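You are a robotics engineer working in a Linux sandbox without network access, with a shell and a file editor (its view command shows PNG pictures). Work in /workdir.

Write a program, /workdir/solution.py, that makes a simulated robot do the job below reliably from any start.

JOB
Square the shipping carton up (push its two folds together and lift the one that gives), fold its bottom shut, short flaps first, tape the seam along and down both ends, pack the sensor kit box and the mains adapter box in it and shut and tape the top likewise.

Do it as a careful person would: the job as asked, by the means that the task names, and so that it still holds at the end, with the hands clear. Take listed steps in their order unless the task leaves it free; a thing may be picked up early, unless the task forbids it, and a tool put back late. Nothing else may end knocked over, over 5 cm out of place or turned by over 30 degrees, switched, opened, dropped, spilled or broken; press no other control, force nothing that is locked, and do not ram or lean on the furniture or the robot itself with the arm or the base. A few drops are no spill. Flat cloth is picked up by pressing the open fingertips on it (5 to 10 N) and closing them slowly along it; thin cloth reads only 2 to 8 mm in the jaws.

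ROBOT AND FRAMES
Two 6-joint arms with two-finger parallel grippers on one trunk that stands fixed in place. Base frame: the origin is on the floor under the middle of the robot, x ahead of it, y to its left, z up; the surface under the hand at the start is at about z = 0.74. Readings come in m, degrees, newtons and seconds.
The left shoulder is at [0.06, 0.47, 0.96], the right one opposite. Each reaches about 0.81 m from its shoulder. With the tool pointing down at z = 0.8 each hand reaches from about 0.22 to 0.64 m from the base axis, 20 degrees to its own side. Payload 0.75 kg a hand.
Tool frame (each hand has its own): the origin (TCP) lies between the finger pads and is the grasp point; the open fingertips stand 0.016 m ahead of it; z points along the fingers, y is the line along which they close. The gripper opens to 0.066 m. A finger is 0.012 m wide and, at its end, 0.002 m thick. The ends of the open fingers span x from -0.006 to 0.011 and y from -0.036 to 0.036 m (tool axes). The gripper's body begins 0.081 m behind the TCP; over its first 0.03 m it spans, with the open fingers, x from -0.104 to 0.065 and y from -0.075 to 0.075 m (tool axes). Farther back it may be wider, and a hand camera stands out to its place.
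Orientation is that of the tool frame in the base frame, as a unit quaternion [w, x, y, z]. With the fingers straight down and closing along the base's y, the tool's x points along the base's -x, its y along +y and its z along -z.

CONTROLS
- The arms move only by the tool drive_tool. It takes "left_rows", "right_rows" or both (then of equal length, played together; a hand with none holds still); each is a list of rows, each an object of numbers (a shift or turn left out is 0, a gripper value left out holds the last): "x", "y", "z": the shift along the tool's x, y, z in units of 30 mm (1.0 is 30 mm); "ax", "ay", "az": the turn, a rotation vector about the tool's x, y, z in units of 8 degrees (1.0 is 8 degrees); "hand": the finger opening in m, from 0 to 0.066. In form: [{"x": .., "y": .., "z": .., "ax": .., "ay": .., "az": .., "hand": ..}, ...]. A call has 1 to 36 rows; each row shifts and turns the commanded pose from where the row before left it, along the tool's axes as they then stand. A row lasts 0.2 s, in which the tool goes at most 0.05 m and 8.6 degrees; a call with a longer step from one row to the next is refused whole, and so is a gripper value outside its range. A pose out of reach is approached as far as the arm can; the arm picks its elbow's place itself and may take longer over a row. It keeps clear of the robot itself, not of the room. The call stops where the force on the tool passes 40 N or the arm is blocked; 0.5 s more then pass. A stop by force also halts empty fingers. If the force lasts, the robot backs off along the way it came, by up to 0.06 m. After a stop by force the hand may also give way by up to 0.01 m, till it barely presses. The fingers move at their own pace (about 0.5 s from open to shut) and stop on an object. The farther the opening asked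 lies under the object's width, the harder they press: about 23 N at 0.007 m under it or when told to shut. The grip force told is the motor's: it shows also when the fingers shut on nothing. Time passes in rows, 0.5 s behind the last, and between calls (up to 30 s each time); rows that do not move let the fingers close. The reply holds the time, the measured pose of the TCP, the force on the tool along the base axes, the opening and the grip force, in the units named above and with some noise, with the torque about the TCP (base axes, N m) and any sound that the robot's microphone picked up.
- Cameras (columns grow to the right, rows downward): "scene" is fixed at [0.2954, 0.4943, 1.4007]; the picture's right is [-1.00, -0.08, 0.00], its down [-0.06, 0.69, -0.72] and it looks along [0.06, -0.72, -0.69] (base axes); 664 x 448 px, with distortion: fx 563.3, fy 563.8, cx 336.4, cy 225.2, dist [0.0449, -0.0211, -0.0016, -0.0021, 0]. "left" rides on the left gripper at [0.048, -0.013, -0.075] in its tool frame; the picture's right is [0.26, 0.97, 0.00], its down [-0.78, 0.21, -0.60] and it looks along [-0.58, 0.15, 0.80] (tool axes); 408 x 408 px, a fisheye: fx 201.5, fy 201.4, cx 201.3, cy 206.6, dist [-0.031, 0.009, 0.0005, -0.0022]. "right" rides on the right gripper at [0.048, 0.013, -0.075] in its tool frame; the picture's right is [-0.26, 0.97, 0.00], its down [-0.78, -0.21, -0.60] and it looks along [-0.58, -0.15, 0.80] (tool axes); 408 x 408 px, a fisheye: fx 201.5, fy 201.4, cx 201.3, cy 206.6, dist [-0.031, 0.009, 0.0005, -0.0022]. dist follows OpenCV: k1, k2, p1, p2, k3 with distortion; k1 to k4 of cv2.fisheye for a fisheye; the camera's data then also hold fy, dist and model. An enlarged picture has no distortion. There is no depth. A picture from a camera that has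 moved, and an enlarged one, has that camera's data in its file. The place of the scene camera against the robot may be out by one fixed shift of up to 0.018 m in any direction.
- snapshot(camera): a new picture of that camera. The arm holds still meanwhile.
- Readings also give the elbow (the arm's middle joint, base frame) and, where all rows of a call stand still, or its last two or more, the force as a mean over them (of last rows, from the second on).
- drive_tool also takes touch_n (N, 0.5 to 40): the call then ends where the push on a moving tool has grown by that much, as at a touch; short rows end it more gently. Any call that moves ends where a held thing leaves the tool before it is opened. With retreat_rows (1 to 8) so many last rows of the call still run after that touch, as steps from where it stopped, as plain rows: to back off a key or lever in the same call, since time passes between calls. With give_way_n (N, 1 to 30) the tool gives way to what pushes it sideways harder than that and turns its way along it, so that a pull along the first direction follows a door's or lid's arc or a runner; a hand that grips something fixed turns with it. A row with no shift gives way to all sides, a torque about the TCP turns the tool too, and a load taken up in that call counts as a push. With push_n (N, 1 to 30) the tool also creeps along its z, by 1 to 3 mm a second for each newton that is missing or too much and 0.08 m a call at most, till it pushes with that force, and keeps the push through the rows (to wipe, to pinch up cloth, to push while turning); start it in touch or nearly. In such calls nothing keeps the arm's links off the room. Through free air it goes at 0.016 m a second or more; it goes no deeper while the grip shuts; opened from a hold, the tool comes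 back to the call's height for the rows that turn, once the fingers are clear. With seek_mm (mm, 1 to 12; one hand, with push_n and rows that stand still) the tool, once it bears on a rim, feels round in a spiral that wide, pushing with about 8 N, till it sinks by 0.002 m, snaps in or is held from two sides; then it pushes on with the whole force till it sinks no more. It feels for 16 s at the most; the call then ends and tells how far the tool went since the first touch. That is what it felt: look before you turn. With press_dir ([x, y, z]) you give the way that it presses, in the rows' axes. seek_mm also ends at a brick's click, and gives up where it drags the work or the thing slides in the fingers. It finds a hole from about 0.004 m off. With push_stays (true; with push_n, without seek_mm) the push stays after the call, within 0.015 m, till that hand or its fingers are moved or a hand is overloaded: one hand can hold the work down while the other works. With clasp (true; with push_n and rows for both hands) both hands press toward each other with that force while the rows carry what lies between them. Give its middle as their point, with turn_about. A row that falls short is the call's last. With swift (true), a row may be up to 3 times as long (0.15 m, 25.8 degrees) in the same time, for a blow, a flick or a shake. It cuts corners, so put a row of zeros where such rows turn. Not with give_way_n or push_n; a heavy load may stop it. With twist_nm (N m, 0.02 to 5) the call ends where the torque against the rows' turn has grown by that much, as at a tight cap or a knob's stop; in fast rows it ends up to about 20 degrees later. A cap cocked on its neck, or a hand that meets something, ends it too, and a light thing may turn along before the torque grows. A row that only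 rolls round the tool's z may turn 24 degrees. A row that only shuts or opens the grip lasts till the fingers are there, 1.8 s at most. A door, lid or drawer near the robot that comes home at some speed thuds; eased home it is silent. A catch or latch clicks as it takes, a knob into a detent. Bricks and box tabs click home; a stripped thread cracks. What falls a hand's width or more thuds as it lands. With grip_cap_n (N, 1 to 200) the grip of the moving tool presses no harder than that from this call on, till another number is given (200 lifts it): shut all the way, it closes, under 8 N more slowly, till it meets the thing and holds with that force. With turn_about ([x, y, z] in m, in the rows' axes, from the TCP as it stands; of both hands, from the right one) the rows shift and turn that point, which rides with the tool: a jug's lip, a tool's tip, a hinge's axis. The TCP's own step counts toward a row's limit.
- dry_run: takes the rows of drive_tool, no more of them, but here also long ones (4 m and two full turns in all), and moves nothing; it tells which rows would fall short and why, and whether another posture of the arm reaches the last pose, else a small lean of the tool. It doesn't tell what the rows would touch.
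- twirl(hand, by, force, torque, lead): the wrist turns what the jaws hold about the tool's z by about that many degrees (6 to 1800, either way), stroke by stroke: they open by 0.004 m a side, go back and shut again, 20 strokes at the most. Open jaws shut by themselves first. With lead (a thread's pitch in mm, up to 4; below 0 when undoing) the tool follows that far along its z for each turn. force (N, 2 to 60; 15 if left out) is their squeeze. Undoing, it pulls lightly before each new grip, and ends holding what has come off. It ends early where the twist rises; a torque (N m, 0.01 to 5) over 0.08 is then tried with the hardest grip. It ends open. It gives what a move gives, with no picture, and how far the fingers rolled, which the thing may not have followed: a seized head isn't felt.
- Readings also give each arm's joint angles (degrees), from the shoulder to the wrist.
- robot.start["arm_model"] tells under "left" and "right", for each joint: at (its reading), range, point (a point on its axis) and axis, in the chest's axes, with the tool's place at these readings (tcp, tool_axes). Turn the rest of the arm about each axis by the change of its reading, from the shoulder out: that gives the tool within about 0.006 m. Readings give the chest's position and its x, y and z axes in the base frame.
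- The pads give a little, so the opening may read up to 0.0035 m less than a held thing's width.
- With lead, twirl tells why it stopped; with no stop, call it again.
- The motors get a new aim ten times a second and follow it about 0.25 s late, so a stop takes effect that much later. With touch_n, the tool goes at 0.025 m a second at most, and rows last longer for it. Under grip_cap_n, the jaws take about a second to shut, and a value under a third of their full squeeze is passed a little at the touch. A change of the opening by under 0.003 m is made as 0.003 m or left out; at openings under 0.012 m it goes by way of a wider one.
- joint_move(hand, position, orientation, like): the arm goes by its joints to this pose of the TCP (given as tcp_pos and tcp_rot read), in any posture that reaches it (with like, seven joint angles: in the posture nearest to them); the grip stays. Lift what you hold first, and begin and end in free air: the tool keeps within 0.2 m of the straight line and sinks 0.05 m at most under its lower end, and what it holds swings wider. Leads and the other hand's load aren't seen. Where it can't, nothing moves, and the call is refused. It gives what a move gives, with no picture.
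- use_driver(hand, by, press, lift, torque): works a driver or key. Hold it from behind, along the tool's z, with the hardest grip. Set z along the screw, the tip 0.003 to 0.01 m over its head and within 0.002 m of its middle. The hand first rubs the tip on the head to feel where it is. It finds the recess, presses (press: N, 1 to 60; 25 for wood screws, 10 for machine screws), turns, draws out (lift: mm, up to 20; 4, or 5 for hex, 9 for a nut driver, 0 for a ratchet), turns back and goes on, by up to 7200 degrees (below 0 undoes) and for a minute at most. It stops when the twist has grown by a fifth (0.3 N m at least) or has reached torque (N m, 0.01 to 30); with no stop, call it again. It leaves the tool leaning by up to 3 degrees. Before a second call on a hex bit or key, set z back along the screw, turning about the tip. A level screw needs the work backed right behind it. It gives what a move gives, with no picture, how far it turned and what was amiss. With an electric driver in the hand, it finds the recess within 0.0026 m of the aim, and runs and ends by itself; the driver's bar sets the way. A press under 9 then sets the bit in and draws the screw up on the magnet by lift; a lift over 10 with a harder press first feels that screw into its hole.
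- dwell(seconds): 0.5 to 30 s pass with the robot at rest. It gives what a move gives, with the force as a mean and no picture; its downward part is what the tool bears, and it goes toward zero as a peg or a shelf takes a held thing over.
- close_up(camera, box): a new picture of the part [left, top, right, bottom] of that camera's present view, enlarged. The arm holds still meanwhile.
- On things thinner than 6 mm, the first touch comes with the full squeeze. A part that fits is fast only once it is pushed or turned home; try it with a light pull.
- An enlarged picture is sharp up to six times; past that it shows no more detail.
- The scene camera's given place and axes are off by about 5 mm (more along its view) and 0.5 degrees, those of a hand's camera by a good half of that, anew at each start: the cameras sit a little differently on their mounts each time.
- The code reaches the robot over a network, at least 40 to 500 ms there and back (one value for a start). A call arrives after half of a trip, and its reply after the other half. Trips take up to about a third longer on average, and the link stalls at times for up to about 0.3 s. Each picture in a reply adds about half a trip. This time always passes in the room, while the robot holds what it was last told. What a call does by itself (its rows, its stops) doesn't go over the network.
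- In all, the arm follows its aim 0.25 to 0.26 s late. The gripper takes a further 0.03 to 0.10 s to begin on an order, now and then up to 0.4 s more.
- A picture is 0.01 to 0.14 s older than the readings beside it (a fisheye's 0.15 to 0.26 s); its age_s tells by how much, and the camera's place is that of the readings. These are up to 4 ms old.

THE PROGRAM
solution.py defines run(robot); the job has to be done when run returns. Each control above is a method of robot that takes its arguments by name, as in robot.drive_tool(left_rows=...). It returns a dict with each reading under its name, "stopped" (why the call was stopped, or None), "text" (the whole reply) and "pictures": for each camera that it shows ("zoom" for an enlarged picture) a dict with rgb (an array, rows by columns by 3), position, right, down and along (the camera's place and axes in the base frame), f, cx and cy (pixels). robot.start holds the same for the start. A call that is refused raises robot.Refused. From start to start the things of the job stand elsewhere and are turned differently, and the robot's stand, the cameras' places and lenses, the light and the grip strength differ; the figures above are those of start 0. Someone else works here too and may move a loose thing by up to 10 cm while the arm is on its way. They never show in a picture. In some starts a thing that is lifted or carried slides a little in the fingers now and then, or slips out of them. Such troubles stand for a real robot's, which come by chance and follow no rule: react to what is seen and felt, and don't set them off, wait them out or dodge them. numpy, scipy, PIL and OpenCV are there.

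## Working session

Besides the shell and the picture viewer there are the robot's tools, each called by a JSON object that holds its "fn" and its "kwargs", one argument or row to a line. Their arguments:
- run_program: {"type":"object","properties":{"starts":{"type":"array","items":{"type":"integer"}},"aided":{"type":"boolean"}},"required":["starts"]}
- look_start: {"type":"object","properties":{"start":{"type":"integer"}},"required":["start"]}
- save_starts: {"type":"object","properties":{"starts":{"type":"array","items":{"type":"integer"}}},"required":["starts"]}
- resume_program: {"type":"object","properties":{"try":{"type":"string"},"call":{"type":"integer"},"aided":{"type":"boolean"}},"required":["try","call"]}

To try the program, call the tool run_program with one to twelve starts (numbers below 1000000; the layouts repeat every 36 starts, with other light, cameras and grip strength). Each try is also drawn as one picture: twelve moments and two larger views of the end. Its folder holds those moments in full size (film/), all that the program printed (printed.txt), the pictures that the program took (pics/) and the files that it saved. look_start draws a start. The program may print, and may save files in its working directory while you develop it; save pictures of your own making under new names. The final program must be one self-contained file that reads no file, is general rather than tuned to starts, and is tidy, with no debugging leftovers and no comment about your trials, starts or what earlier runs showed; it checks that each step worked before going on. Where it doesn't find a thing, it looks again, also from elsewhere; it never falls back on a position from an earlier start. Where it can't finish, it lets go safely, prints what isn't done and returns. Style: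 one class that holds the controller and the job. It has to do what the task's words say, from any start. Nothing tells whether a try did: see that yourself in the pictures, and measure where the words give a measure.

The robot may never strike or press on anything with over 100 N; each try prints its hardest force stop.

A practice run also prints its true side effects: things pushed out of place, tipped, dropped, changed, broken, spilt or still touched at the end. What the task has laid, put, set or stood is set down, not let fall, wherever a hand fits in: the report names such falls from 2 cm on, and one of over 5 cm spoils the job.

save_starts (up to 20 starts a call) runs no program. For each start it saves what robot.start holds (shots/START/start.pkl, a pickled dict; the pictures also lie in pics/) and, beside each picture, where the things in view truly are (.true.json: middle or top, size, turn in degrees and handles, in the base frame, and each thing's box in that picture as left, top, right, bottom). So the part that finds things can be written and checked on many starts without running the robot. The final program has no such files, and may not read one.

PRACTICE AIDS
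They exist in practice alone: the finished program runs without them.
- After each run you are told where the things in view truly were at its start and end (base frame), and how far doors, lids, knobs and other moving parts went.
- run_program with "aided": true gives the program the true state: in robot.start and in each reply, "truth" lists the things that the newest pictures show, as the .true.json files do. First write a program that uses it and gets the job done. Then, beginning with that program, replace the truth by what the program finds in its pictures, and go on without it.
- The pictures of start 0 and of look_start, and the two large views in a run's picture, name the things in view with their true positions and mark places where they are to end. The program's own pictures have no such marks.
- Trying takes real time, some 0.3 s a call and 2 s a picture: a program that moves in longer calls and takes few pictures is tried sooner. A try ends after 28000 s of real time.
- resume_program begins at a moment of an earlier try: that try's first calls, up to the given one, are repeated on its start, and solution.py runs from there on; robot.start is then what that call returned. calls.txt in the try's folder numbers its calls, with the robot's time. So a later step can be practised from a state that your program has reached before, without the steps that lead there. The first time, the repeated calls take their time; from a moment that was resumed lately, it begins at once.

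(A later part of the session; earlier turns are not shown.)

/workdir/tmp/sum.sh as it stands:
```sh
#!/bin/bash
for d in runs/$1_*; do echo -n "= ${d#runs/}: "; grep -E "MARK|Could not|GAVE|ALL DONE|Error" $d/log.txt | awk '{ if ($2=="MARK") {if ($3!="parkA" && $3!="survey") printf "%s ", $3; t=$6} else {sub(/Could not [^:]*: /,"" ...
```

{"fn": "run_program", "kwargs": {
  "starts": [27,0,16,11,18,4,10,15,24,8],
  "aided": true
}}

```text
start 27: the program ran to its end; ended at 1038 s after 596 calls; force stops 0; side effects: pk node is still touched; pk adapter is still touched; picture: runs/108_start27/film.png
truly, at the start (base frame, m): shipping carton middle [0.466, 0.049, 0.742], turned -93.0 degrees; sensor kit box middle [0.597, 0.203, 0.76], turned 45.0 degrees; shipping carton inside top [0.422, 0.052, 0.818], turned -93.0 degrees; mains adapter box middle [0.469, 0.222, 0.76], turned -69.0 degrees; shipping carton back bottom flap middle [0.368, -0.095, 0.751], turned to 0.0 degrees (shut 90.0, open 0.0); blue patch lead middle [0.413, 0.322, 0.743]; shipping carton right bottom flap middle [0.371, -0.125, 0.744], turned to -0.0 degrees (shut 90.0, open 0.0); blue patch plug middle [0.522, 0.298, 0.746], turned -90.0 degrees; blue patch plug middle [0.522, 0.346, 0.746], turned -90.0 degrees; black patch lead middle [0.413, 0.426, 0.743]; shipping carton front bottom flap middle [0.378, 0.055, 0.742], turned to 0.0 degrees (shut 90.0, open 0.0); black patch plug middle [0.522, 0.402, 0.746], turned -90.0 degrees; shipping carton back wall middle [0.457, -0.101, 0.751], turned to 178.0 degrees (shut 90.0, open 0.0); shipping carton left bottom flap middle [0.383, 0.084, 0.748], turned to 0.0 degrees (shut 90.0, open 0.0); shipping carton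 right wall middle [0.455, -0.131, 0.744], turned to 2.0 degrees (shut 90.0, open 0.0); black patch plug middle [0.522, 0.45, 0.746], turned -90.0 degrees
truly, at the end (base frame, m): shipping carton middle [0.325, -0.204, 0.866], turned -52.0 degrees; sensor kit box middle [0.103, -0.046, 0.853], turned -61.0 degrees; shipping carton inside top [0.385, -0.157, 0.911], turned -52.0 degrees; mains adapter box middle [0.101, 0.084, 0.853], turned -150.0 degrees; shipping carton left bottom flap middle [0.344, -0.106, 0.911], turned to 93.5 degrees (shut 90.0, open 0.0); shipping carton right bottom flap middle [0.431, -0.213, 0.911], turned to 93.4 degrees (shut 90.0, open 0.0); shipping carton left wall middle [0.322, -0.075, 0.866], turned to 87.4 degrees (shut 90.0, open 0.0); shipping carton front bottom flap middle [0.355, -0.18, 0.917], turned to 90.3 degrees (shut 90.0, open 0.0); shipping carton right wall middle [0.453, -0.244, 0.866], turned to 87.4 degrees (shut 90.0, open 0.0); shipping carton back bottom flap middle [0.42, -0.138, 0.917], turned to 90.4 degrees (shut 90.0, open 0.0); shipping carton left top flap middle [0.322, -0.075, 0.782], turned to 0.0 degrees (shut 90.0, open 0.0); shipping carton right top flap middle [0.453, -0.244, 0.782], turned to -0.0 degrees (shut 90.0, open 0.0); shipping carton front top flap middle [0.325, -0.203, 0.778], turned to 0.9 degrees (shut 90.0, open 0.0); red tape gun middle [0.543, -0.403, 0.769], turned -11.0 degrees; fuse pack middle [0.369, -0.622, 0.757], turned 178.0 degrees
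truly, parts that move: shipping carton back bottom flap turns from 90 (shut) to 0 (open) degrees: 0 at the start, -1.3 to 90.4 on the way, 90.4 at the end; shipping carton right bottom flap turns from 90 (shut) to 0 (open) degrees: -0 at the start, -0 to 172 on the way, 93.4 at the end; shipping carton front bottom flap turns from 90 (shut) to 0 (open) degrees: 0 at the start, -1.5 to 90.4 on the way, 90.3 at the end; shipping carton back wall turns from 90 (shut) to 0 (open) degrees: 178 at the start, 51.4 to 178 on the way, 92.6 at the end; shipping carton left bottom flap turns from 90 (shut) to 0 (open) degrees: 0 at the start, 0 to 172 on the way, 93.5 at the end; shipping carton right wall turns from 90 (shut) to 0 (open) degrees: 2 at the start, 2 to 128.6 on the way, 87.4 at the end; shipping carton left wall turns from 90 (shut) to 0 (open) degrees: 2 at the start, 2 to 128.6 on the way, 87.4 at the end; shipping carton left top flap turns from 90 (shut) to 0 (open) degrees: 0 at the start, 0 to 0.1 on the way, 0 at the end

start 0: the program ran to its end; ended at 855 s after 497 calls; force stops 0; side effects: pk node is still touched; pk adapter is still touched; picture: runs/108_start0/film.png
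truly, at the start (base frame, m): shipping carton middle [0.322, -0.133, 0.742], turned -80.0 degrees; sensor kit box middle [0.477, 0.026, 0.76], turned 50.0 degrees; shipping carton inside top [0.278, -0.141, 0.818], turned -80.0 degrees; mains adapter box middle [0.329, 0.071, 0.76], turned -134.0 degrees; shipping carton back top flap middle [0.435, -0.266, 0.751], turned to 0.0 degrees (shut 90.0, open 0.0); shipping carton back wall middle [0.348, -0.281, 0.751], turned to 178.0 degrees (shut 90.0, open 0.0); shipping carton back bottom flap middle [0.26, -0.296, 0.751], turned to 0.0 degrees (shut 90.0, open 0.0); red tape gun middle [0.502, -0.491, 0.769], turned 17.0 degrees; blue patch lead middle [0.313, 0.172, 0.743]; shipping carton front top flap middle [0.41, -0.118, 0.742], turned to 0.0 degrees (shut 90.0, open 0.0); shipping carton left wall middle [0.317, -0.104, 0.748], turned to 2.0 degrees (shut 90.0, open 0.0); blue patch plug middle [0.422, 0.148, 0.746], turned -90.0 degrees; shipping carton left bottom flap middle [0.233, -0.118, 0.748], turned to 0.0 degrees (shut 90.0, open 0.0); shipping carton left top flap middle [0.401, -0.089, 0.748], turned to 0.0 degrees (shut 90.0, open 0.0); blue patch plug middle [0.422, 0.196, 0.746], turned -90.0 degrees; shipping carton front bottom flap middle [0.235, -0.148, 0.742], turned to 0.0 degrees (shut 90.0, open 0.0)
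truly, at the end (base frame, m): shipping carton middle [0.333, -0.203, 0.866], turned -50.0 degrees; sensor kit box middle [0.11, -0.049, 0.853], turned 60.0 degrees; shipping carton inside top [0.392, -0.154, 0.911], turned -50.0 degrees; mains adapter box middle [0.097, 0.083, 0.853], turned -180.0 degrees; shipping carton left bottom flap middle [0.349, -0.105, 0.912], turned to 91.3 degrees (shut 90.0, open 0.0); shipping carton right bottom flap middle [0.44, -0.208, 0.912], turned to 92.4 degrees (shut 90.0, open 0.0); shipping carton left wall middle [0.326, -0.075, 0.866], turned to 87.4 degrees (shut 90.0, open 0.0); shipping carton front bottom flap middle [0.363, -0.179, 0.917], turned to 90.2 degrees (shut 90.0, open 0.0); shipping carton right wall middle [0.463, -0.239, 0.866], turned to 87.4 degrees (shut 90.0, open 0.0); shipping carton back bottom flap middle [0.426, -0.134, 0.917], turned to 90.4 degrees (shut 90.0, open 0.0); shipping carton back wall middle [0.455, -0.11, 0.866], turned to 92.6 degrees (shut 90.0, open 0.0); shipping carton left top flap middle [0.326, -0.075, 0.782], turned to 0.0 degrees (shut 90.0, open 0.0); shipping carton right top flap middle [0.463, -0.239, 0.782], turned to 0.0 degrees (shut 90.0, open 0.0); shipping carton front top flap middle [0.334, -0.203, 0.778], turned to 0.7 degrees (shut 90.0, open 0.0); red tape gun middle [0.513, -0.494, 0.769], turned 16.0 degrees; shipping carton back top flap middle [0.455, -0.11, 0.778], turned to 0.9 degrees (shut 90.0, open 0.0)
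truly, parts that move: shipping carton back top flap turns from 90 (shut) to 0 (open) degrees: 0 at the start, -0.3 to 2.2 on the way, 0.9 at the end; shipping carton back wall turns from 90 (shut) to 0 (open) degrees: 178 at the start, 52.4 to 178 on the way, 92.6 at the end; shipping carton back bottom flap turns from 90 (shut) to 0 (open) degrees: 0 at the start, -1.5 to 90.4 on the way, 90.4 at the end; shipping carton front top flap turns from 90 (shut) to 0 (open) degrees: 0 at the start, -1.2 to 5.9 on the way, 0.7 at the end; shipping carton left wall turns from 90 (shut) to 0 (open) degrees: 2 at the start, 2 to 127.6 on the way, 87.4 at the end; shipping carton left bottom flap turns from 90 (shut) to 0 (open) degrees: 0 at the start, 0 to 172 on the way, 91.3 at the end; shipping carton left top flap turns from 90 (shut) to 0 (open) degrees: 0 at the start, 0 to 0 on the way, 0 at the end; shipping carton front bottom flap turns from 90 (shut) to 0 (open) degrees: 0 at the start, -1.5 to 90.4 on the way, 90.2 at the end

start 16: the program ran to its end; ended at 673 s after 384 calls; force stops 3, the hardest at 46 N; side effects: pk gun is still touched; picture: runs/108_start16/film.png
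truly, at the start (base frame, m): shipping carton middle [0.36, -0.047, 0.742], turned -108.0 degrees; sensor kit box middle [0.533, 0.071, 0.76], turned 166.0 degrees; shipping carton inside top [0.318, -0.033, 0.818], turned -108.0 degrees; mains adapter box middle [0.556, 0.17, 0.76], turned -99.0 degrees; shipping carton back wall middle [0.314, -0.189, 0.751], turned to 178.0 degrees (shut 90.0, open 0.0); shipping carton left wall middle [0.37, -0.018, 0.748], turned to 2.0 degrees (shut 90.0, open 0.0); shipping carton back top flap middle [0.398, -0.217, 0.751], turned to 0.0 degrees (shut 90.0, open 0.0); shipping carton back bottom flap middle [0.23, -0.162, 0.751], turned to 0.0 degrees (shut 90.0, open 0.0); shipping carton front top flap middle [0.445, -0.074, 0.742], turned to 0.0 degrees (shut 90.0, open 0.0); shipping carton front bottom flap middle [0.276, -0.019, 0.742], turned to 0.0 degrees (shut 90.0, open 0.0); shipping carton left top flap middle [0.451, -0.045, 0.748], turned to 0.0 degrees (shut 90.0, open 0.0); shipping carton left bottom flap middle [0.289, 0.008, 0.748], turned to 0.0 degrees (shut 90.0, open 0.0); blue patch plug middle [0.372, 0.248, 0.746], turned -90.0 degrees; blue patch plug middle [0.372, 0.296, 0.746], turned -90.0 degrees; blue patch lead middle [0.263, 0.272, 0.743]; black patch plug middle [0.372, 0.352, 0.746], turned -90.0 degrees
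truly, at the end (base frame, m): shipping carton middle [0.384, -0.399, 0.865], turned -61.0 degrees; sensor kit box middle [0.227, -0.166, 0.767], turned -127.0 degrees; shipping carton inside top [0.451, -0.362, 0.91], turned -61.0 degrees; mains adapter box middle [0.232, -0.285, 0.76], turned -79.0 degrees; shipping carton front bottom flap middle [0.417, -0.381, 0.916], turned to 90.3 degrees (shut 90.0, open 0.0); shipping carton left bottom flap middle [0.418, -0.305, 0.912], turned to 91.0 degrees (shut 90.0, open 0.0); shipping carton back bottom flap middle [0.488, -0.349, 0.917], turned to 90.3 degrees (shut 90.0, open 0.0); red tape gun middle [0.467, -0.347, 0.958], turned -6.0 degrees; shipping carton right bottom flap middle [0.487, -0.424, 0.911], turned to 91.6 degrees (shut 90.0, open 0.0); shipping carton left wall middle [0.401, -0.271, 0.866], turned to 87.4 degrees (shut 90.0, open 0.0); shipping carton back wall middle [0.522, -0.33, 0.866], turned to 92.6 degrees (shut 90.0, open 0.0); shipping carton right wall middle [0.505, -0.458, 0.866], turned to 87.4 degrees (shut 90.0, open 0.0); shipping carton front top flap middle [0.377, -0.403, 0.777], turned to -13.4 degrees (shut 90.0, open 0.0); shipping carton left top flap middle [0.402, -0.271, 0.781], turned to 0.0 degrees (shut 90.0, open 0.0); shipping carton back top flap middle [0.521, -0.331, 0.778], turned to 3.2 degrees (shut 90.0, open 0.0); carton leaflet middle [0.729, -0.14, 0.873], turned -90.0 degrees
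truly, parts that move: shipping carton back wall turns from 90 (shut) to 0 (open) degrees: 178 at the start, 50.7 to 178 on the way, 92.6 at the end; shipping carton left wall turns from 90 (shut) to 0 (open) degrees: 2 at the start, 2 to 129.3 on the way, 87.4 at the end; shipping carton back top flap turns from 90 (shut) to 0 (open) degrees: 0 at the start, -0.8 to 4 on the way, 3.2 at the end; shipping carton back bottom flap turns from 90 (shut) to 0 (open) degrees: 0 at the start, -1.5 to 90.4 on the way, 90.3 at the end; shipping carton front top flap turns from 90 (shut) to 0 (open) degrees: 0 at the start, -13.4 to 2.1 on the way, -13.4 at the end; shipping carton front bottom flap turns from 90 (shut) to 0 (open) degrees: 0 at the start, -1.5 to 90.4 on the way, 90.3 at the end; shipping carton left top flap turns from 90 (shut) to 0 (open) degrees: 0 at the start, 0 to 0 on the way, 0 at the end; shipping carton left bottom flap turns from 90 (shut) to 0 (open) degrees: 0 at the start, 0 to 172 on the way, 91 at the end

start 11: the program ran to its end; ended at 780 s after 472 calls; force stops 0; side effects: pk node is still touched; pk adapter is still touched; picture: runs/108_start11/film.png
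truly, at the start (base frame, m): shipping carton middle [0.403, -0.12, 0.742], turned -67.0 degrees; sensor kit box middle [0.574, 0.022, 0.76], turned 119.0 degrees; shipping carton inside top [0.362, -0.138, 0.818], turned -67.0 degrees; mains adapter box middle [0.346, 0.149, 0.76], turned -57.0 degrees; shipping carton back bottom flap middle [0.38, -0.293, 0.751], turned to 0.0 degrees (shut 90.0, open 0.0); shipping carton back wall middle [0.462, -0.258, 0.751], turned to 178.0 degrees (shut 90.0, open 0.0); shipping carton right bottom flap middle [0.395, -0.319, 0.744], turned to -0.0 degrees (shut 90.0, open 0.0); shipping carton right wall middle [0.474, -0.286, 0.744], turned to 2.0 degrees (shut 90.0, open 0.0); shipping carton front bottom flap middle [0.322, -0.155, 0.742], turned to 0.0 degrees (shut 90.0, open 0.0); shipping carton left wall middle [0.392, -0.093, 0.748], turned to 2.0 degrees (shut 90.0, open 0.0); blue patch plug middle [0.422, 0.248, 0.746], turned -90.0 degrees; shipping carton back top flap middle [0.544, -0.224, 0.751], turned to 0.0 degrees (shut 90.0, open 0.0); shipping carton left bottom flap middle [0.314, -0.126, 0.748], turned to 0.0 degrees (shut 90.0, open 0.0); shipping carton left top flap middle [0.47, -0.059, 0.748], turned to 0.0 degrees (shut 90.0, open 0.0); shipping carton right top flap middle [0.552, -0.253, 0.744], turned to -0.0 degrees (shut 90.0, open 0.0); blue patch lead middle [0.313, 0.272, 0.743]
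truly, at the end (base frame, m): shipping carton middle [0.34, -0.197, 0.866], turned -49.0 degrees; sensor kit box middle [0.106, -0.046, 0.853], turned 61.0 degrees; shipping carton inside top [0.398, -0.147, 0.911], turned -49.0 degrees; mains adapter box middle [0.105, 0.083, 0.853], turned -120.0 degrees; shipping carton left bottom flap middle [0.354, -0.098, 0.911], turned to 93.7 degrees (shut 90.0, open 0.0); shipping carton right bottom flap middle [0.446, -0.2, 0.91], turned to 94.3 degrees (shut 90.0, open 0.0); shipping carton left wall middle [0.33, -0.068, 0.866], turned to 87.4 degrees (shut 90.0, open 0.0); shipping carton front bottom flap middle [0.369, -0.172, 0.917], turned to 90.3 degrees (shut 90.0, open 0.0); shipping carton right wall middle [0.47, -0.23, 0.866], turned to 87.4 degrees (shut 90.0, open 0.0); shipping carton back bottom flap middle [0.431, -0.126, 0.917], turned to 90.4 degrees (shut 90.0, open 0.0); shipping carton back wall middle [0.46, -0.101, 0.866], turned to 92.6 degrees (shut 90.0, open 0.0); shipping carton left top flap middle [0.33, -0.068, 0.782], turned to 0.0 degrees (shut 90.0, open 0.0); shipping carton right top flap middle [0.47, -0.23, 0.782], turned to 0.4 degrees (shut 90.0, open 0.0); shipping carton front top flap middle [0.34, -0.197, 0.778], turned to 0.7 degrees (shut 90.0, open 0.0); red tape gun middle [0.557, -0.516, 0.769], turned -23.0 degrees
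truly, parts that move: shipping carton back bottom flap turns from 90 (shut) to 0 (open) degrees: 0 at the start, -1.5 to 90.4 on the way, 90.4 at the end; shipping carton back wall turns from 90 (shut) to 0 (open) degrees: 178 at the start, 51.2 to 178 on the way, 92.6 at the end; shipping carton right bottom flap turns from 90 (shut) to 0 (open) degrees: -0 at the start, -0 to 172 on the way, 94.3 at the end; shipping carton right wall turns from 90 (shut) to 0 (open) degrees: 2 at the start, 2 to 128.8 on the way, 87.4 at the end; shipping carton front bottom flap turns from 90 (shut) to 0 (open) degrees: 0 at the start, -1.5 to 90.4 on the way, 90.3 at the end; shipping carton left wall turns from 90 (shut) to 0 (open) degrees: 2 at the start, 2 to 128.8 on the way, 87.4 at the end; shipping carton back top flap turns from 90 (shut) to 0 (open) degrees: 0 at the start, -1.9 to 3.8 on the way, 1.1 at the end; shipping carton left bottom flap turns from 90 (shut) to 0 (open) degrees: 0 at the start, 0 to 172 on the way, 93.7 at the end

start 18: the program ran to its end; ended at 895 s after 506 calls; force stops 0; side effects: pk node is still touched; pk adapter is still touched; picture: runs/108_start18/film.png
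truly, at the start (base frame, m): shipping carton middle [0.375, -0.165, 0.742], turned -90.0 degrees; sensor kit box middle [0.591, -0.046, 0.76], turned 163.0 degrees; shipping carton inside top [0.331, -0.165, 0.818], turned -90.0 degrees; mains adapter box middle [0.478, 0.074, 0.76], turned 139.0 degrees; shipping carton back bottom flap middle [0.287, -0.315, 0.751], turned to 0.0 degrees (shut 90.0, open 0.0); shipping carton back wall middle [0.375, -0.315, 0.751], turned to 178.0 degrees (shut 90.0, open 0.0); shipping carton right bottom flap middle [0.291, -0.345, 0.744], turned to -0.0 degrees (shut 90.0, open 0.0); blue patch lead middle [0.313, 0.172, 0.743]; shipping carton right wall middle [0.375, -0.345, 0.744], turned to 2.0 degrees (shut 90.0, open 0.0); shipping carton front bottom flap middle [0.287, -0.165, 0.742], turned to 0.0 degrees (shut 90.0, open 0.0); shipping carton left bottom flap middle [0.291, -0.135, 0.748], turned to 0.0 degrees (shut 90.0, open 0.0); shipping carton left wall middle [0.376, -0.135, 0.748], turned to 2.0 degrees (shut 90.0, open 0.0); blue patch plug middle [0.422, 0.148, 0.746], turned -90.0 degrees; shipping carton back top flap middle [0.464, -0.315, 0.751], turned to 0.0 degrees (shut 90.0, open 0.0); shipping carton right top flap middle [0.46, -0.345, 0.744], turned to -0.0 degrees (shut 90.0, open 0.0); shipping carton front top flap middle [0.464, -0.165, 0.742], turned to 0.0 degrees (shut 90.0, open 0.0)
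truly, at the end (base frame, m): shipping carton middle [0.337, -0.217, 0.866], turned -50.0 degrees; sensor kit box middle [0.099, -0.054, 0.853], turned 149.0 degrees; shipping carton inside top [0.396, -0.168, 0.911], turned -50.0 degrees; mains adapter box middle [0.101, 0.077, 0.853], turned 88.0 degrees; shipping carton left bottom flap middle [0.352, -0.118, 0.911], turned to 93.3 degrees (shut 90.0, open 0.0); shipping carton right bottom flap middle [0.443, -0.222, 0.911], turned to 93.5 degrees (shut 90.0, open 0.0); shipping carton left wall middle [0.329, -0.088, 0.866], turned to 87.4 degrees (shut 90.0, open 0.0); shipping carton front bottom flap middle [0.366, -0.192, 0.917], turned to 90.3 degrees (shut 90.0, open 0.0); shipping carton right wall middle [0.467, -0.252, 0.866], turned to 87.4 degrees (shut 90.0, open 0.0); shipping carton back bottom flap middle [0.43, -0.148, 0.917], turned to 90.4 degrees (shut 90.0, open 0.0); shipping carton back wall middle [0.459, -0.123, 0.866], turned to 92.6 degrees (shut 90.0, open 0.0); shipping carton left top flap middle [0.33, -0.089, 0.782], turned to 0.9 degrees (shut 90.0, open 0.0); shipping carton right top flap middle [0.466, -0.252, 0.782], turned to -0.0 degrees (shut 90.0, open 0.0); shipping carton front top flap middle [0.337, -0.217, 0.778], turned to 0.8 degrees (shut 90.0, open 0.0); red tape gun middle [0.457, -0.559, 0.769], turned 6.0 degrees; blue patch lead middle [0.313, 0.171, 0.743]
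truly, parts that move: shipping carton back bottom flap turns from 90 (shut) to 0 (open) degrees: 0 at the start, -1.5 to 90.5 on the way, 90.4 at the end; shipping carton back wall turns from 90 (shut) to 0 (open) degrees: 178 at the start, 52.1 to 178 on the way, 92.6 at the end; shipping carton right bottom flap turns from 90 (shut) to 0 (open) degrees: -0 at the start, -0 to 172 on the way, 93.5 at the end; shipping carton right wall turns from 90 (shut) to 0 (open) degrees: 2 at the start, 2 to 127.9 on the way, 87.4 at the end; shipping carton front bottom flap turns from 90 (shut) to 0 (open) degrees: 0 at the start, -1.4 to 90.4 on the way, 90.3 at the end; shipping carton left bottom flap turns from 90 (shut) to 0 (open) degrees: 0 at the start, 0 to 172 on the way, 93.3 at the end; shipping carton left wall turns from 90 (shut) to 0 (open) degrees: 2 at the start, 2 to 127.9 on the way, 87.4 at the end; shipping carton back top flap turns from 90 (shut) to 0 (open) degrees: 0 at the start, -2.9 to 2.7 on the way, 1.3 at the end

start 4: the program ran to its end; ended at 634 s after 339 calls; force stops 4, the hardest at 40 N; side effects: pk node is still touched; pk adapter is still touched; picture: runs/108_start4/film.png
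truly, at the start (base frame, m): shipping carton middle [0.423, -0.111, 0.742], turned -53.0 degrees; sensor kit box middle [0.372, 0.152, 0.76], turned 2.0 degrees; shipping carton inside top [0.387, -0.138, 0.818], turned -53.0 degrees; mains adapter box middle [0.318, 0.075, 0.76], turned 9.0 degrees; shipping carton left bottom flap middle [0.337, -0.138, 0.748], turned to 0.0 degrees (shut 90.0, open 0.0); shipping carton front bottom flap middle [0.352, -0.164, 0.742], turned to 0.0 degrees (shut 90.0, open 0.0); shipping carton left wall middle [0.405, -0.087, 0.748], turned to 2.0 degrees (shut 90.0, open 0.0); shipping carton back bottom flap middle [0.441, -0.285, 0.751], turned to 0.0 degrees (shut 90.0, open 0.0); shipping carton back wall middle [0.512, -0.232, 0.751], turned to 178.0 degrees (shut 90.0, open 0.0); shipping carton left top flap middle [0.473, -0.037, 0.748], turned to 0.0 degrees (shut 90.0, open 0.0); shipping carton front top flap middle [0.494, -0.058, 0.742], turned to 0.0 degrees (shut 90.0, open 0.0); shipping carton back top flap middle [0.584, -0.179, 0.751], turned to 0.0 degrees (shut 90.0, open 0.0); blue patch lead middle [0.363, 0.222, 0.743]; blue patch plug middle [0.472, 0.198, 0.746], turned -90.0 degrees; blue patch plug middle [0.472, 0.246, 0.746], turned -90.0 degrees; black patch lead middle [0.363, 0.326, 0.743]
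truly, at the end (base frame, m): shipping carton middle [0.435, 0.015, 0.792], turned -85.0 degrees; sensor kit box middle [0.095, 0.079, 0.853], turned 0.0 degrees; shipping carton inside top [0.359, 0.008, 0.748], turned -85.0 degrees; mains adapter box middle [0.095, -0.052, 0.853], turned 0.0 degrees; shipping carton left top flap middle [0.349, 0.111, 0.877], turned to 0.0 degrees (shut 90.0, open 0.0); shipping carton back top flap middle [0.282, -0.006, 0.881], turned to -1.2 degrees (shut 90.0, open 0.0); shipping carton front top flap middle [0.436, 0.015, 0.881], turned to -0.8 degrees (shut 90.0, open 0.0); shipping carton left wall middle [0.349, 0.111, 0.792], turned to 87.4 degrees (shut 90.0, open 0.0); shipping carton right top flap middle [0.369, -0.102, 0.877], turned to 0.0 degrees (shut 90.0, open 0.0); shipping carton back wall middle [0.283, -0.006, 0.792], turned to 92.6 degrees (shut 90.0, open 0.0); shipping carton left bottom flap middle [0.354, 0.073, 0.746], turned to 89.9 degrees (shut 90.0, open 0.0); shipping carton back bottom flap middle [0.321, -0.002, 0.742], turned to 90.2 degrees (shut 90.0, open 0.0); shipping carton front bottom flap middle [0.397, 0.012, 0.742], turned to 90.2 degrees (shut 90.0, open 0.0); shipping carton right wall middle [0.369, -0.102, 0.792], turned to 87.4 degrees (shut 90.0, open 0.0); shipping carton right bottom flap middle [0.364, -0.064, 0.746], turned to 89.9 degrees (shut 90.0, open 0.0); blue patch lead middle [0.363, 0.222, 0.743]
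truly, parts that move: shipping carton left bottom flap turns from 90 (shut) to 0 (open) degrees: 0 at the start, 0 to 172 on the way, 89.9 at the end; shipping carton front bottom flap turns from 90 (shut) to 0 (open) degrees: 0 at the start, -1.5 to 90.4 on the way, 90.2 at the end; shipping carton left wall turns from 90 (shut) to 0 (open) degrees: 2 at the start, 2 to 128.8 on the way, 87.4 at the end; shipping carton back bottom flap turns from 90 (shut) to 0 (open) degrees: 0 at the start, -1.5 to 90.4 on the way, 90.2 at the end; shipping carton back wall turns from 90 (shut) to 0 (open) degrees: 178 at the start, 51.2 to 178 on the way, 92.6 at the end; shipping carton left top flap turns from 90 (shut) to 0 (open) degrees: 0 at the start, 0 to 0 on the way, 0 at the end; shipping carton front top flap turns from 90 (shut) to 0 (open) degrees: 0 at the start, -2.4 to 2 on the way, -0.8 at the end; shipping carton back top flap turns from 90 (shut) to 0 (open) degrees: 0 at the start, -1.2 to 3.8 on the way, -1.2 at the end

start 10: the program ran to its end; ended at 755 s after 357 calls; force stops 4, the hardest at 40 N; side effects: pk node is still touched; pk adapter is still touched; picture: runs/108_start10/film.png
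truly, at the start (base frame, m): shipping carton middle [0.462, -0.032, 0.742], turned -83.0 degrees; sensor kit box middle [0.616, 0.174, 0.76], turned 36.0 degrees; shipping carton inside top [0.418, -0.037, 0.818], turned -83.0 degrees; mains adapter box middle [0.454, 0.146, 0.76], turned 169.0 degrees; shipping carton left bottom flap middle [0.375, -0.012, 0.748], turned to 0.0 degrees (shut 90.0, open 0.0); shipping carton front bottom flap middle [0.374, -0.042, 0.742], turned to 0.0 degrees (shut 90.0, open 0.0); shipping carton back bottom flap middle [0.392, -0.191, 0.751], turned to 0.0 degrees (shut 90.0, open 0.0); burnt power module middle [0.391, 0.94, 0.749], turned -84.0 degrees; green patch lead middle [0.363, 0.53, 0.743]; shipping carton left wall middle [0.459, -0.002, 0.748], turned to 2.0 degrees (shut 90.0, open 0.0); green patch plug middle [0.472, 0.554, 0.746], turned -90.0 degrees; shipping carton back wall middle [0.48, -0.181, 0.751], turned to 178.0 degrees (shut 90.0, open 0.0); long thumb nut middle [0.39, 1.056, 0.797], turned -90.0 degrees; green patch plug middle [0.472, 0.506, 0.746], turned -90.0 degrees; shipping carton left top flap middle [0.543, 0.008, 0.748], turned to 0.0 degrees (shut 90.0, open 0.0); shipping carton front top flap middle [0.551, -0.022, 0.742], turned to 0.0 degrees (shut 90.0, open 0.0)
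truly, at the end (base frame, m): shipping carton middle [0.432, 0.013, 0.792], turned -87.0 degrees; sensor kit box middle [0.095, -0.049, 0.853], turned -60.0 degrees; shipping carton inside top [0.356, 0.008, 0.748], turned -87.0 degrees; mains adapter box middle [0.095, 0.082, 0.853], turned 90.0 degrees; shipping carton left top flap middle [0.35, 0.112, 0.877], turned to 0.0 degrees (shut 90.0, open 0.0); shipping carton back top flap middle [0.279, -0.002, 0.881], turned to -1.4 degrees (shut 90.0, open 0.0); shipping carton front top flap middle [0.432, 0.013, 0.881], turned to 0.4 degrees (shut 90.0, open 0.0); shipping carton left wall middle [0.35, 0.112, 0.792], turned to 87.4 degrees (shut 90.0, open 0.0); shipping carton right top flap middle [0.362, -0.101, 0.877], turned to -0.0 degrees (shut 90.0, open 0.0); shipping carton back wall middle [0.279, -0.002, 0.792], turned to 92.6 degrees (shut 90.0, open 0.0); shipping carton left bottom flap middle [0.354, 0.074, 0.746], turned to 90.5 degrees (shut 90.0, open 0.0); shipping carton back bottom flap middle [0.318, 0.0, 0.742], turned to 90.2 degrees (shut 90.0, open 0.0); shipping carton front bottom flap middle [0.394, 0.011, 0.742], turned to 90.2 degrees (shut 90.0, open 0.0); shipping carton right wall middle [0.362, -0.102, 0.792], turned to 87.4 degrees (shut 90.0, open 0.0); shipping carton right bottom flap middle [0.358, -0.063, 0.746], turned to 90.9 degrees (shut 90.0, open 0.0); blue patch lead middle [0.363, 0.322, 0.743]
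truly, parts that move: shipping carton left bottom flap turns from 90 (shut) to 0 (open) degrees: 0 at the start, 0 to 172 on the way, 90.5 at the end; shipping carton front bottom flap turns from 90 (shut) to 0 (open) degrees: 0 at the start, -1.5 to 90.4 on the way, 90.2 at the end; shipping carton back bottom flap turns from 90 (shut) to 0 (open) degrees: 0 at the start, -1.5 to 90.4 on the way, 90.2 at the end; shipping carton left wall turns from 90 (shut) to 0 (open) degrees: 2 at the start, 2 to 128.5 on the way, 87.4 at the end; shipping carton back wall turns from 90 (shut) to 0 (open) degrees: 178 at the start, 51.5 to 178 on the way, 92.6 at the end; shipping carton left top flap turns from 90 (shut) to 0 (open) degrees: 0 at the start, 0 to 0 on the way, 0 at the end; shipping carton front top flap turns from 90 (shut) to 0 (open) degrees: 0 at the start, -2 to 6.3 on the way, 0.4 at the end; shipping carton back top flap turns from 90 (shut) to 0 (open) degrees: 0 at the start, -1.4 to 4.2 on the way, -1.4 at the end

start 15: the program ran to its end; ended at 1189 s after 622 calls; force stops 1, the hardest at 40 N; side effects: none; picture: runs/108_start15/film.png
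truly, at the start (base frame, m): shipping carton middle [0.442, -0.112, 0.742], turned -56.0 degrees; sensor kit box middle [0.389, 0.086, 0.76], turned 147.0 degrees; shipping carton inside top [0.405, -0.137, 0.818], turned -56.0 degrees; mains adapter box middle [0.588, 0.082, 0.76], turned 89.0 degrees; shipping carton left bottom flap middle [0.355, -0.134, 0.748], turned to 0.0 degrees (shut 90.0, open 0.0); shipping carton front bottom flap middle [0.368, -0.161, 0.742], turned to 0.0 degrees (shut 90.0, open 0.0); shipping carton back bottom flap middle [0.452, -0.286, 0.751], turned to 0.0 degrees (shut 90.0, open 0.0); shipping carton left wall middle [0.425, -0.087, 0.748], turned to 2.0 degrees (shut 90.0, open 0.0); shipping carton back wall middle [0.526, -0.236, 0.751], turned to 178.0 degrees (shut 90.0, open 0.0); burnt power module middle [0.39, 0.84, 0.749], turned -84.0 degrees; shipping carton left top flap middle [0.496, -0.039, 0.748], turned to 0.0 degrees (shut 90.0, open 0.0); shipping carton front top flap middle [0.516, -0.062, 0.742], turned to 0.0 degrees (shut 90.0, open 0.0); shipping carton back top flap middle [0.599, -0.186, 0.751], turned to 0.0 degrees (shut 90.0, open 0.0); long thumb nut middle [0.39, 0.956, 0.797], turned -90.0 degrees; red tape gun middle [0.444, -0.476, 0.769], turned 16.0 degrees; green patch plug middle [0.472, 0.454, 0.746], turned -90.0 degrees
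truly, at the end (base frame, m): shipping carton middle [0.455, -0.097, 0.792], turned -54.0 degrees; shipping carton left top flap middle [0.355, -0.087, 0.829], turned to 104.8 degrees (shut 90.0, open 0.0); shipping carton right top flap middle [0.434, -0.201, 0.839], turned to 90.0 degrees (shut 90.0, open 0.0); shipping carton back top flap middle [0.365, -0.169, 0.843], turned to 90.2 degrees (shut 90.0, open 0.0); shipping carton left wall middle [0.332, -0.058, 0.792], turned to 87.6 degrees (shut 90.0, open 0.0); shipping carton right wall middle [0.457, -0.231, 0.792], turned to 87.6 degrees (shut 90.0, open 0.0); shipping carton front top flap middle [0.424, -0.119, 0.843], turned to 90.3 degrees (shut 90.0, open 0.0); shipping carton back wall middle [0.334, -0.192, 0.792], turned to 92.4 degrees (shut 90.0, open 0.0); red tape gun middle [0.533, -0.492, 0.789], turned 151.0 degrees; blue patch lead middle [0.363, 0.222, 0.743]; blue patch plug middle [0.472, 0.198, 0.746], turned -90.0 degrees
truly, parts that move: shipping carton left bottom flap turns from 90 (shut) to 0 (open) degrees: 0 at the start, 0 to 172 on the way, 91.5 at the end; shipping carton front bottom flap turns from 90 (shut) to 0 (open) degrees: 0 at the start, -1.5 to 90.5 on the way, 90.3 at the end; shipping carton back bottom flap turns from 90 (shut) to 0 (open) degrees: 0 at the start, -1.5 to 90.4 on the way, 90.2 at the end; shipping carton left wall turns from 90 (shut) to 0 (open) degrees: 2 at the start, 2 to 132.6 on the way, 87.6 at the end; shipping carton back wall turns from 90 (shut) to 0 (open) degrees: 178 at the start, 47.4 to 178 on the way, 92.4 at the end; shipping carton left top flap turns from 90 (shut) to 0 (open) degrees: 0 at the start, 0 to 172 on the way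, 104.8 at the end; shipping carton front top flap turns from 90 (shut) to 0 (open) degrees: 0 at the start, -63.7 to 90.3 on the way, 90.3 at the end; shipping carton back top flap turns from 90 (shut) to 0 (open) degrees: 0 at the start, -63 to 90.8 on the way, 90.2 at the end

start 24: the program ran to its end; ended at 1004 s after 562 calls; force stops 0; side effects: pk node is still touched; pk adapter is still touched; picture: runs/108_start24/film.png
truly, at the start (base frame, m): shipping carton middle [0.386, -0.093, 0.742], turned 10.0 degrees; sensor kit box middle [0.558, 0.184, 0.76], turned -6.0 degrees; shipping carton inside top [0.393, -0.137, 0.818], turned 10.0 degrees; mains adapter box middle [0.344, 0.107, 0.76], turned -163.0 degrees; shipping carton left wall middle [0.356, -0.098, 0.748], turned to 2.0 degrees (shut 90.0, open 0.0); shipping carton left bottom flap middle [0.37, -0.181, 0.748], turned to 0.0 degrees (shut 90.0, open 0.0); shipping carton front bottom flap middle [0.401, -0.18, 0.742], turned to 0.0 degrees (shut 90.0, open 0.0); shipping carton left top flap middle [0.342, -0.014, 0.748], turned to 0.0 degrees (shut 90.0, open 0.0); blue patch plug middle [0.422, 0.248, 0.746], turned -90.0 degrees; blue patch lead middle [0.313, 0.272, 0.743]; shipping carton front top flap middle [0.371, -0.005, 0.742], turned to 0.0 degrees (shut 90.0, open 0.0); blue patch plug middle [0.422, 0.296, 0.746], turned -90.0 degrees; red tape gun middle [0.438, -0.33, 0.769], turned 15.0 degrees; shipping carton back top flap middle [0.519, 0.02, 0.751], turned to 0.0 degrees (shut 90.0, open 0.0); shipping carton back wall middle [0.534, -0.068, 0.751], turned to 178.0 degrees (shut 90.0, open 0.0); shipping carton back bottom flap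 middle [0.548, -0.155, 0.751], turned to 0.0 degrees (shut 90.0, open 0.0)
truly, at the end (base frame, m): shipping carton middle [0.334, -0.197, 0.866], turned -53.0 degrees; sensor kit box middle [0.107, -0.046, 0.853], turned -60.0 degrees; shipping carton inside top [0.395, -0.151, 0.911], turned -53.0 degrees; mains adapter box middle [0.105, 0.086, 0.853], turned -180.0 degrees; shipping carton left bottom flap middle [0.355, -0.099, 0.913], turned to 91.0 degrees (shut 90.0, open 0.0); shipping carton right bottom flap middle [0.439, -0.208, 0.912], turned to 91.1 degrees (shut 90.0, open 0.0); shipping carton left wall middle [0.333, -0.068, 0.866], turned to 87.4 degrees (shut 90.0, open 0.0); shipping carton front bottom flap middle [0.364, -0.174, 0.917], turned to 90.2 degrees (shut 90.0, open 0.0); shipping carton right wall middle [0.461, -0.239, 0.866], turned to 87.4 degrees (shut 90.0, open 0.0); shipping carton back bottom flap middle [0.43, -0.133, 0.917], turned to 90.3 degrees (shut 90.0, open 0.0); shipping carton back wall middle [0.461, -0.11, 0.866], turned to 92.6 degrees (shut 90.0, open 0.0); shipping carton left top flap middle [0.333, -0.068, 0.782], turned to 0.0 degrees (shut 90.0, open 0.0); red tape gun middle [0.452, -0.319, 0.769], turned 12.0 degrees; shipping carton right top flap middle [0.461, -0.239, 0.782], turned to 0.0 degrees (shut 90.0, open 0.0); shipping carton front top flap middle [0.334, -0.196, 0.778], turned to 1.0 degrees (shut 90.0, open 0.0)
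truly, parts that move: shipping carton left wall turns from 90 (shut) to 0 (open) degrees: 2 at the start, 2 to 131.3 on the way, 87.4 at the end; shipping carton left bottom flap turns from 90 (shut) to 0 (open) degrees: 0 at the start, 0 to 172 on the way, 91 at the end; shipping carton front bottom flap turns from 90 (shut) to 0 (open) degrees: 0 at the start, -1.5 to 90.4 on the way, 90.2 at the end; shipping carton left top flap turns from 90 (shut) to 0 (open) degrees: 0 at the start, 0 to 0 on the way, 0 at the end; shipping carton front top flap turns from 90 (shut) to 0 (open) degrees: 0 at the start, -0.8 to 5.3 on the way, 1 at the end; shipping carton back top flap turns from 90 (shut) to 0 (open) degrees: 0 at the start, -1.8 to 2.4 on the way, 0.4 at the end; shipping carton back wall turns from 90 (shut) to 0 (open) degrees: 178 at the start, 48.7 to 178 on the way, 92.6 at the end; shipping carton back bottom flap turns from 90 (shut) to 0 (open) degrees: 0 at the start, -1.5 to 90.4 on the way, 90.3 at the end

start 8: the program ran to its end; ended at 966 s after 510 calls; force stops 0; side effects: pk node is still touched; pk adapter is still touched; picture: runs/108_start8/film.png
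truly, at the start (base frame, m): shipping carton middle [0.301, -0.06, 0.742], turned -86.0 degrees; sensor kit box middle [0.557, 0.033, 0.76], turned 124.0 degrees; shipping carton inside top [0.256, -0.063, 0.818], turned -86.0 degrees; mains adapter box middle [0.351, 0.135, 0.76], turned 126.0 degrees; blue patch plug middle [0.422, 0.248, 0.746], turned -90.0 degrees; blue patch lead middle [0.313, 0.272, 0.743]; blue patch plug middle [0.422, 0.296, 0.746], turned -90.0 degrees; shipping carton back wall middle [0.31, -0.21, 0.751], turned to 178.0 degrees (shut 90.0, open 0.0); black patch plug middle [0.422, 0.352, 0.746], turned -90.0 degrees; shipping carton back top flap middle [0.399, -0.204, 0.751], turned to 0.0 degrees (shut 90.0, open 0.0); shipping carton right wall middle [0.312, -0.24, 0.744], turned to 2.0 degrees (shut 90.0, open 0.0); shipping carton back bottom flap middle [0.222, -0.216, 0.751], turned to 0.0 degrees (shut 90.0, open 0.0); shipping carton right top flap middle [0.397, -0.235, 0.744], turned to -0.0 degrees (shut 90.0, open 0.0); black patch lead middle [0.313, 0.376, 0.743]; shipping carton left wall middle [0.299, -0.03, 0.748], turned to 2.0 degrees (shut 90.0, open 0.0); shipping carton right bottom flap middle [0.227, -0.245, 0.744], turned to -0.0 degrees (shut 90.0, open 0.0)
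truly, at the end (base frame, m): shipping carton middle [0.327, -0.205, 0.866], turned -51.0 degrees; sensor kit box middle [0.102, -0.049, 0.853], turned 60.0 degrees; shipping carton inside top [0.386, -0.156, 0.911], turned -51.0 degrees; mains adapter box middle [0.102, 0.082, 0.853], turned 60.0 degrees; shipping carton left bottom flap middle [0.344, -0.106, 0.912], turned to 91.8 degrees (shut 90.0, open 0.0); shipping carton right bottom flap middle [0.433, -0.211, 0.912], turned to 91.3 degrees (shut 90.0, open 0.0); shipping carton left wall middle [0.321, -0.076, 0.866], turned to 87.4 degrees (shut 90.0, open 0.0); shipping carton front bottom flap middle [0.356, -0.181, 0.917], turned to 90.2 degrees (shut 90.0, open 0.0); shipping carton right wall middle [0.456, -0.241, 0.866], turned to 87.4 degrees (shut 90.0, open 0.0); shipping carton back bottom flap middle [0.42, -0.137, 0.917], turned to 90.3 degrees (shut 90.0, open 0.0); shipping carton back wall middle [0.45, -0.113, 0.866], turned to 92.6 degrees (shut 90.0, open 0.0); shipping carton left top flap middle [0.321, -0.076, 0.782], turned to 0.0 degrees (shut 90.0, open 0.0); shipping carton right top flap middle [0.456, -0.242, 0.782], turned to 0.0 degrees (shut 90.0, open 0.0); red tape gun middle [0.458, -0.448, 0.769], turned 8.0 degrees; shipping carton front top flap middle [0.327, -0.205, 0.778], turned to 0.3 degrees (shut 90.0, open 0.0)
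truly, parts that move: shipping carton back wall turns from 90 (shut) to 0 (open) degrees: 178 at the start, 49.6 to 178 on the way, 92.6 at the end; shipping carton back top flap turns from 90 (shut) to 0 (open) degrees: 0 at the start, -1.2 to 4.5 on the way, 1.6 at the end; shipping carton right wall turns from 90 (shut) to 0 (open) degrees: 2 at the start, 2 to 130.4 on the way, 87.4 at the end; shipping carton back bottom flap turns from 90 (shut) to 0 (open) degrees: 0 at the start, -1.5 to 90.4 on the way, 90.3 at the end; shipping carton right top flap turns from 90 (shut) to 0 (open) degrees: -0 at the start, -0 to -0 on the way, 0 at the end; shipping carton left wall turns from 90 (shut) to 0 (open) degrees: 2 at the start, 2 to 130.4 on the way, 87.4 at the end; shipping carton right bottom flap turns from 90 (shut) to 0 (open) degrees: -0 at the start, -0 to 172 on the way, 91.3 at the end; shipping carton front top flap turns from 90 (shut) to 0 (open) degrees: 0 at the start, -2.8 to 3 on the way, 0.3 at the end
```

```bash
cd /workdir; tmp/sum.sh 108; for s in 0 11 18 24 8; do echo "--- $s"; sed -n '/MARK shut1/,$p' runs/108_start$s/log.txt | grep -E "tape |Could|MARK|!!" | cut -c1-130 | head -14; done
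```

```text
= 108_start0: parkK lined popped stood short shut1 carried mid laid [the tape doesn't lie right.] carried mid laid [the tape was cut short.] carried mid laid [the tape doesn't lie right.] [GAVE UP taped1] t=799.1
= 108_start10: parkK lined popped stood short shut1 carried mid laid taped1 flipped [stopped in row 2 (right hand): the force on the tool passed its limit ] [stopped in row 3 (left hand): the force on the tool passed its limit a] [stopped in row 3 (left hand): the force on the tool passed its limit a] [GAVE UP A] t=714.2
= 108_start11: parkK lined [the flat carton doesn't open.] lined [the flat carton doesn't open.] lined popped stood short shut1 carried mid laid [the tape doesn't lie right.] carried mid laid [the tape was cut short.] carried [can't make out the tape gun in the hand.] [GAVE UP taped1] t=718.1
= 108_start15: parkK lined popped stood short shut1 carried mid laid taped1 flipped [stopped in row 2 (right hand): the force on the tool passed its limit ] A K near shut2 carried mid [the roller is stuck.] carried [no hand can reach.] carried [no hand can reach.] [GAVE UP taped2] t=1185.3
= 108_start16: parkK lined popped stood short shut1 carried mid laid [the tape doesn't lie right.] carried mid [a move lies out of reach.] [stopped in row 23 (right hand): the force on the tool passed its limit] [GAVE UP taped1] t=617.9
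= 108_start18: parkK lined popped stood short shut1 carried mid laid [the tape was cut short.] carried mid laid [the tape doesn't lie right.] carried mid laid [the tape doesn't lie right.] [GAVE UP taped1] t=822.6
= 108_start24: [the grip on the mains adapter box missed.] parkK lined popped stood short shut1 carried mid laid [the tape doesn't lie right.] carried mid laid [the tape doesn't lie right.] carried mid laid [the tape doesn't lie right.] [GAVE UP taped1] t=945.8
= 108_start27: parkK lined popped stood short shut1 carried mid laid [the tape was cut short.] carried mid laid [the tape doesn't lie right.] carried mid laid [the tape doesn't lie right.] [GAVE UP taped1] t=972.5
= 108_start4: parkK lined popped stood short shut1 carried mid laid taped1 flipped [stopped in row 2 (right hand): the force on the tool passed its limit ] [stopped in row 3 (left hand): the force on the tool passed its limit a] [stopped in row 3 (left hand): the force on the tool passed its limit a] [GAVE UP A] t=602.7
= 108_start8: parkK lined [the flat carton doesn't open.] lined popped stood short shut1 carried mid laid [the tape doesn't lie right.] carried mid laid [the tape was cut short.] carried mid laid [the tape was cut short.] [GAVE UP taped1] t=904.6
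--- 0
== MARK shut1 call 204 t=352.4 real=619
== MARK carried call 219 t=378.5 real=666
   recheck tape gun [ 0.4171 -0.5324 16.6355] 0.84
   tape g err [-1.  3.] -0.4
== MARK mid call 271 t=456.5 real=831
== MARK laid call 291 t=477.0 real=892
  !![294] heard: snap
   tape [1 1 1 1 1 1 1 1 1 1] [1 1 0 0]
Could not tape its bottom: the tape doesn't lie right.
== MARK carried call 315 t=533.4 real=1019
   recheck tape gun [ 0.4211 -0.5335 16.5511] 0.86
   tape g err [-1.  1.] -0.4
  !![352] heard: snap, rip
== MARK mid call 360 t=608.0 real=1192
--- 11
== MARK shut1 call 246 t=404.9 real=678
== MARK carried call 260 t=431.9 real=726
   recheck tape gun [  0.349   -0.4638 -18.2509] 0.85
   tape g err [-10.  -6.] -1.3
== MARK mid call 306 t=500.7 real=876
== MARK laid call 326 t=520.1 real=933
  !![333] heard: snap
   tape [1 1 1 1 1 1 1 1 1 1] [1 1 0 0]
Could not tape its bottom: the tape doesn't lie right.
== MARK carried call 350 t=572.1 real=1043
   recheck tape gun [  0.353   -0.4649 -17.7225] 0.82
   tape g err [-11.  -8.] -0.7
  !![388] heard: snap, rip
== MARK mid call 396 t=641.4 real=1201
--- 18
== MARK shut1 call 214 t=379.7 real=612
== MARK carried call 228 t=410.8 real=665
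   recheck tape gun [ 0.3547 -0.5786  8.4553] 0.85
   tape g err [11.  6.] 0.5
  !![263] heard: snap, rip
== MARK mid call 271 t=481.7 real=813
== MARK laid call 291 t=503.1 real=876
  !![294] heard: snap
Could not tape its bottom: the tape was cut short.
== MARK carried call 315 t=563.1 real=1001
   recheck tape gun [ 0.3554 -0.5794  7.4388] 0.83
   tape g err [11.  6.] 0.4
== MARK mid call 364 t=645.7 real=1182
== MARK laid call 384 t=667.2 real=1235
--- 24
== MARK shut1 call 272 t=498.2 real=854
== MARK carried call 286 t=524.6 real=902
   recheck tape gun [ 0.3472 -0.3665 14.9162] 0.79
   tape g err [-4.  3.] -0.1
== MARK mid call 336 t=606.6 real=1092
== MARK laid call 356 t=628.9 real=1166
  !![362] heard: snap
   tape [1 1 1 1 1 1 1 1 1 1] [0 0 0 0]
Could not tape its bottom: the tape doesn't lie right.
== MARK carried call 380 t=685.3 real=1291
   recheck tape gun [ 0.3521 -0.36   11.5066] 0.83
   tape g err [-5.  4.] 0.5
== MARK mid call 427 t=765.3 real=1469
== MARK laid call 447 t=788.1 real=1532
--- 8
== MARK shut1 call 211 t=399.1 real=678
== MARK carried call 225 t=426.8 real=726
   recheck tape gun [ 0.3542 -0.4759  9.5345] 0.8
   tape g err [-2. -2.] -0.5
== MARK mid call 270 t=509.4 real=900
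== MARK laid call 290 t=534.8 real=974
  !![293] heard: snap
   tape [1 1 1 1 1 1 1 1 1 1] [1 1 0 0]
Could not tape its bottom: the tape doesn't lie right.
== MARK carried call 316 t=601.0 real=1108
   recheck tape gun [ 0.3606 -0.4762  8.939 ] 0.79
   tape g err [-2. -1.] -0.1
  !![353] heard: snap, rip
== MARK mid call 361 t=683.1 real=1279
```

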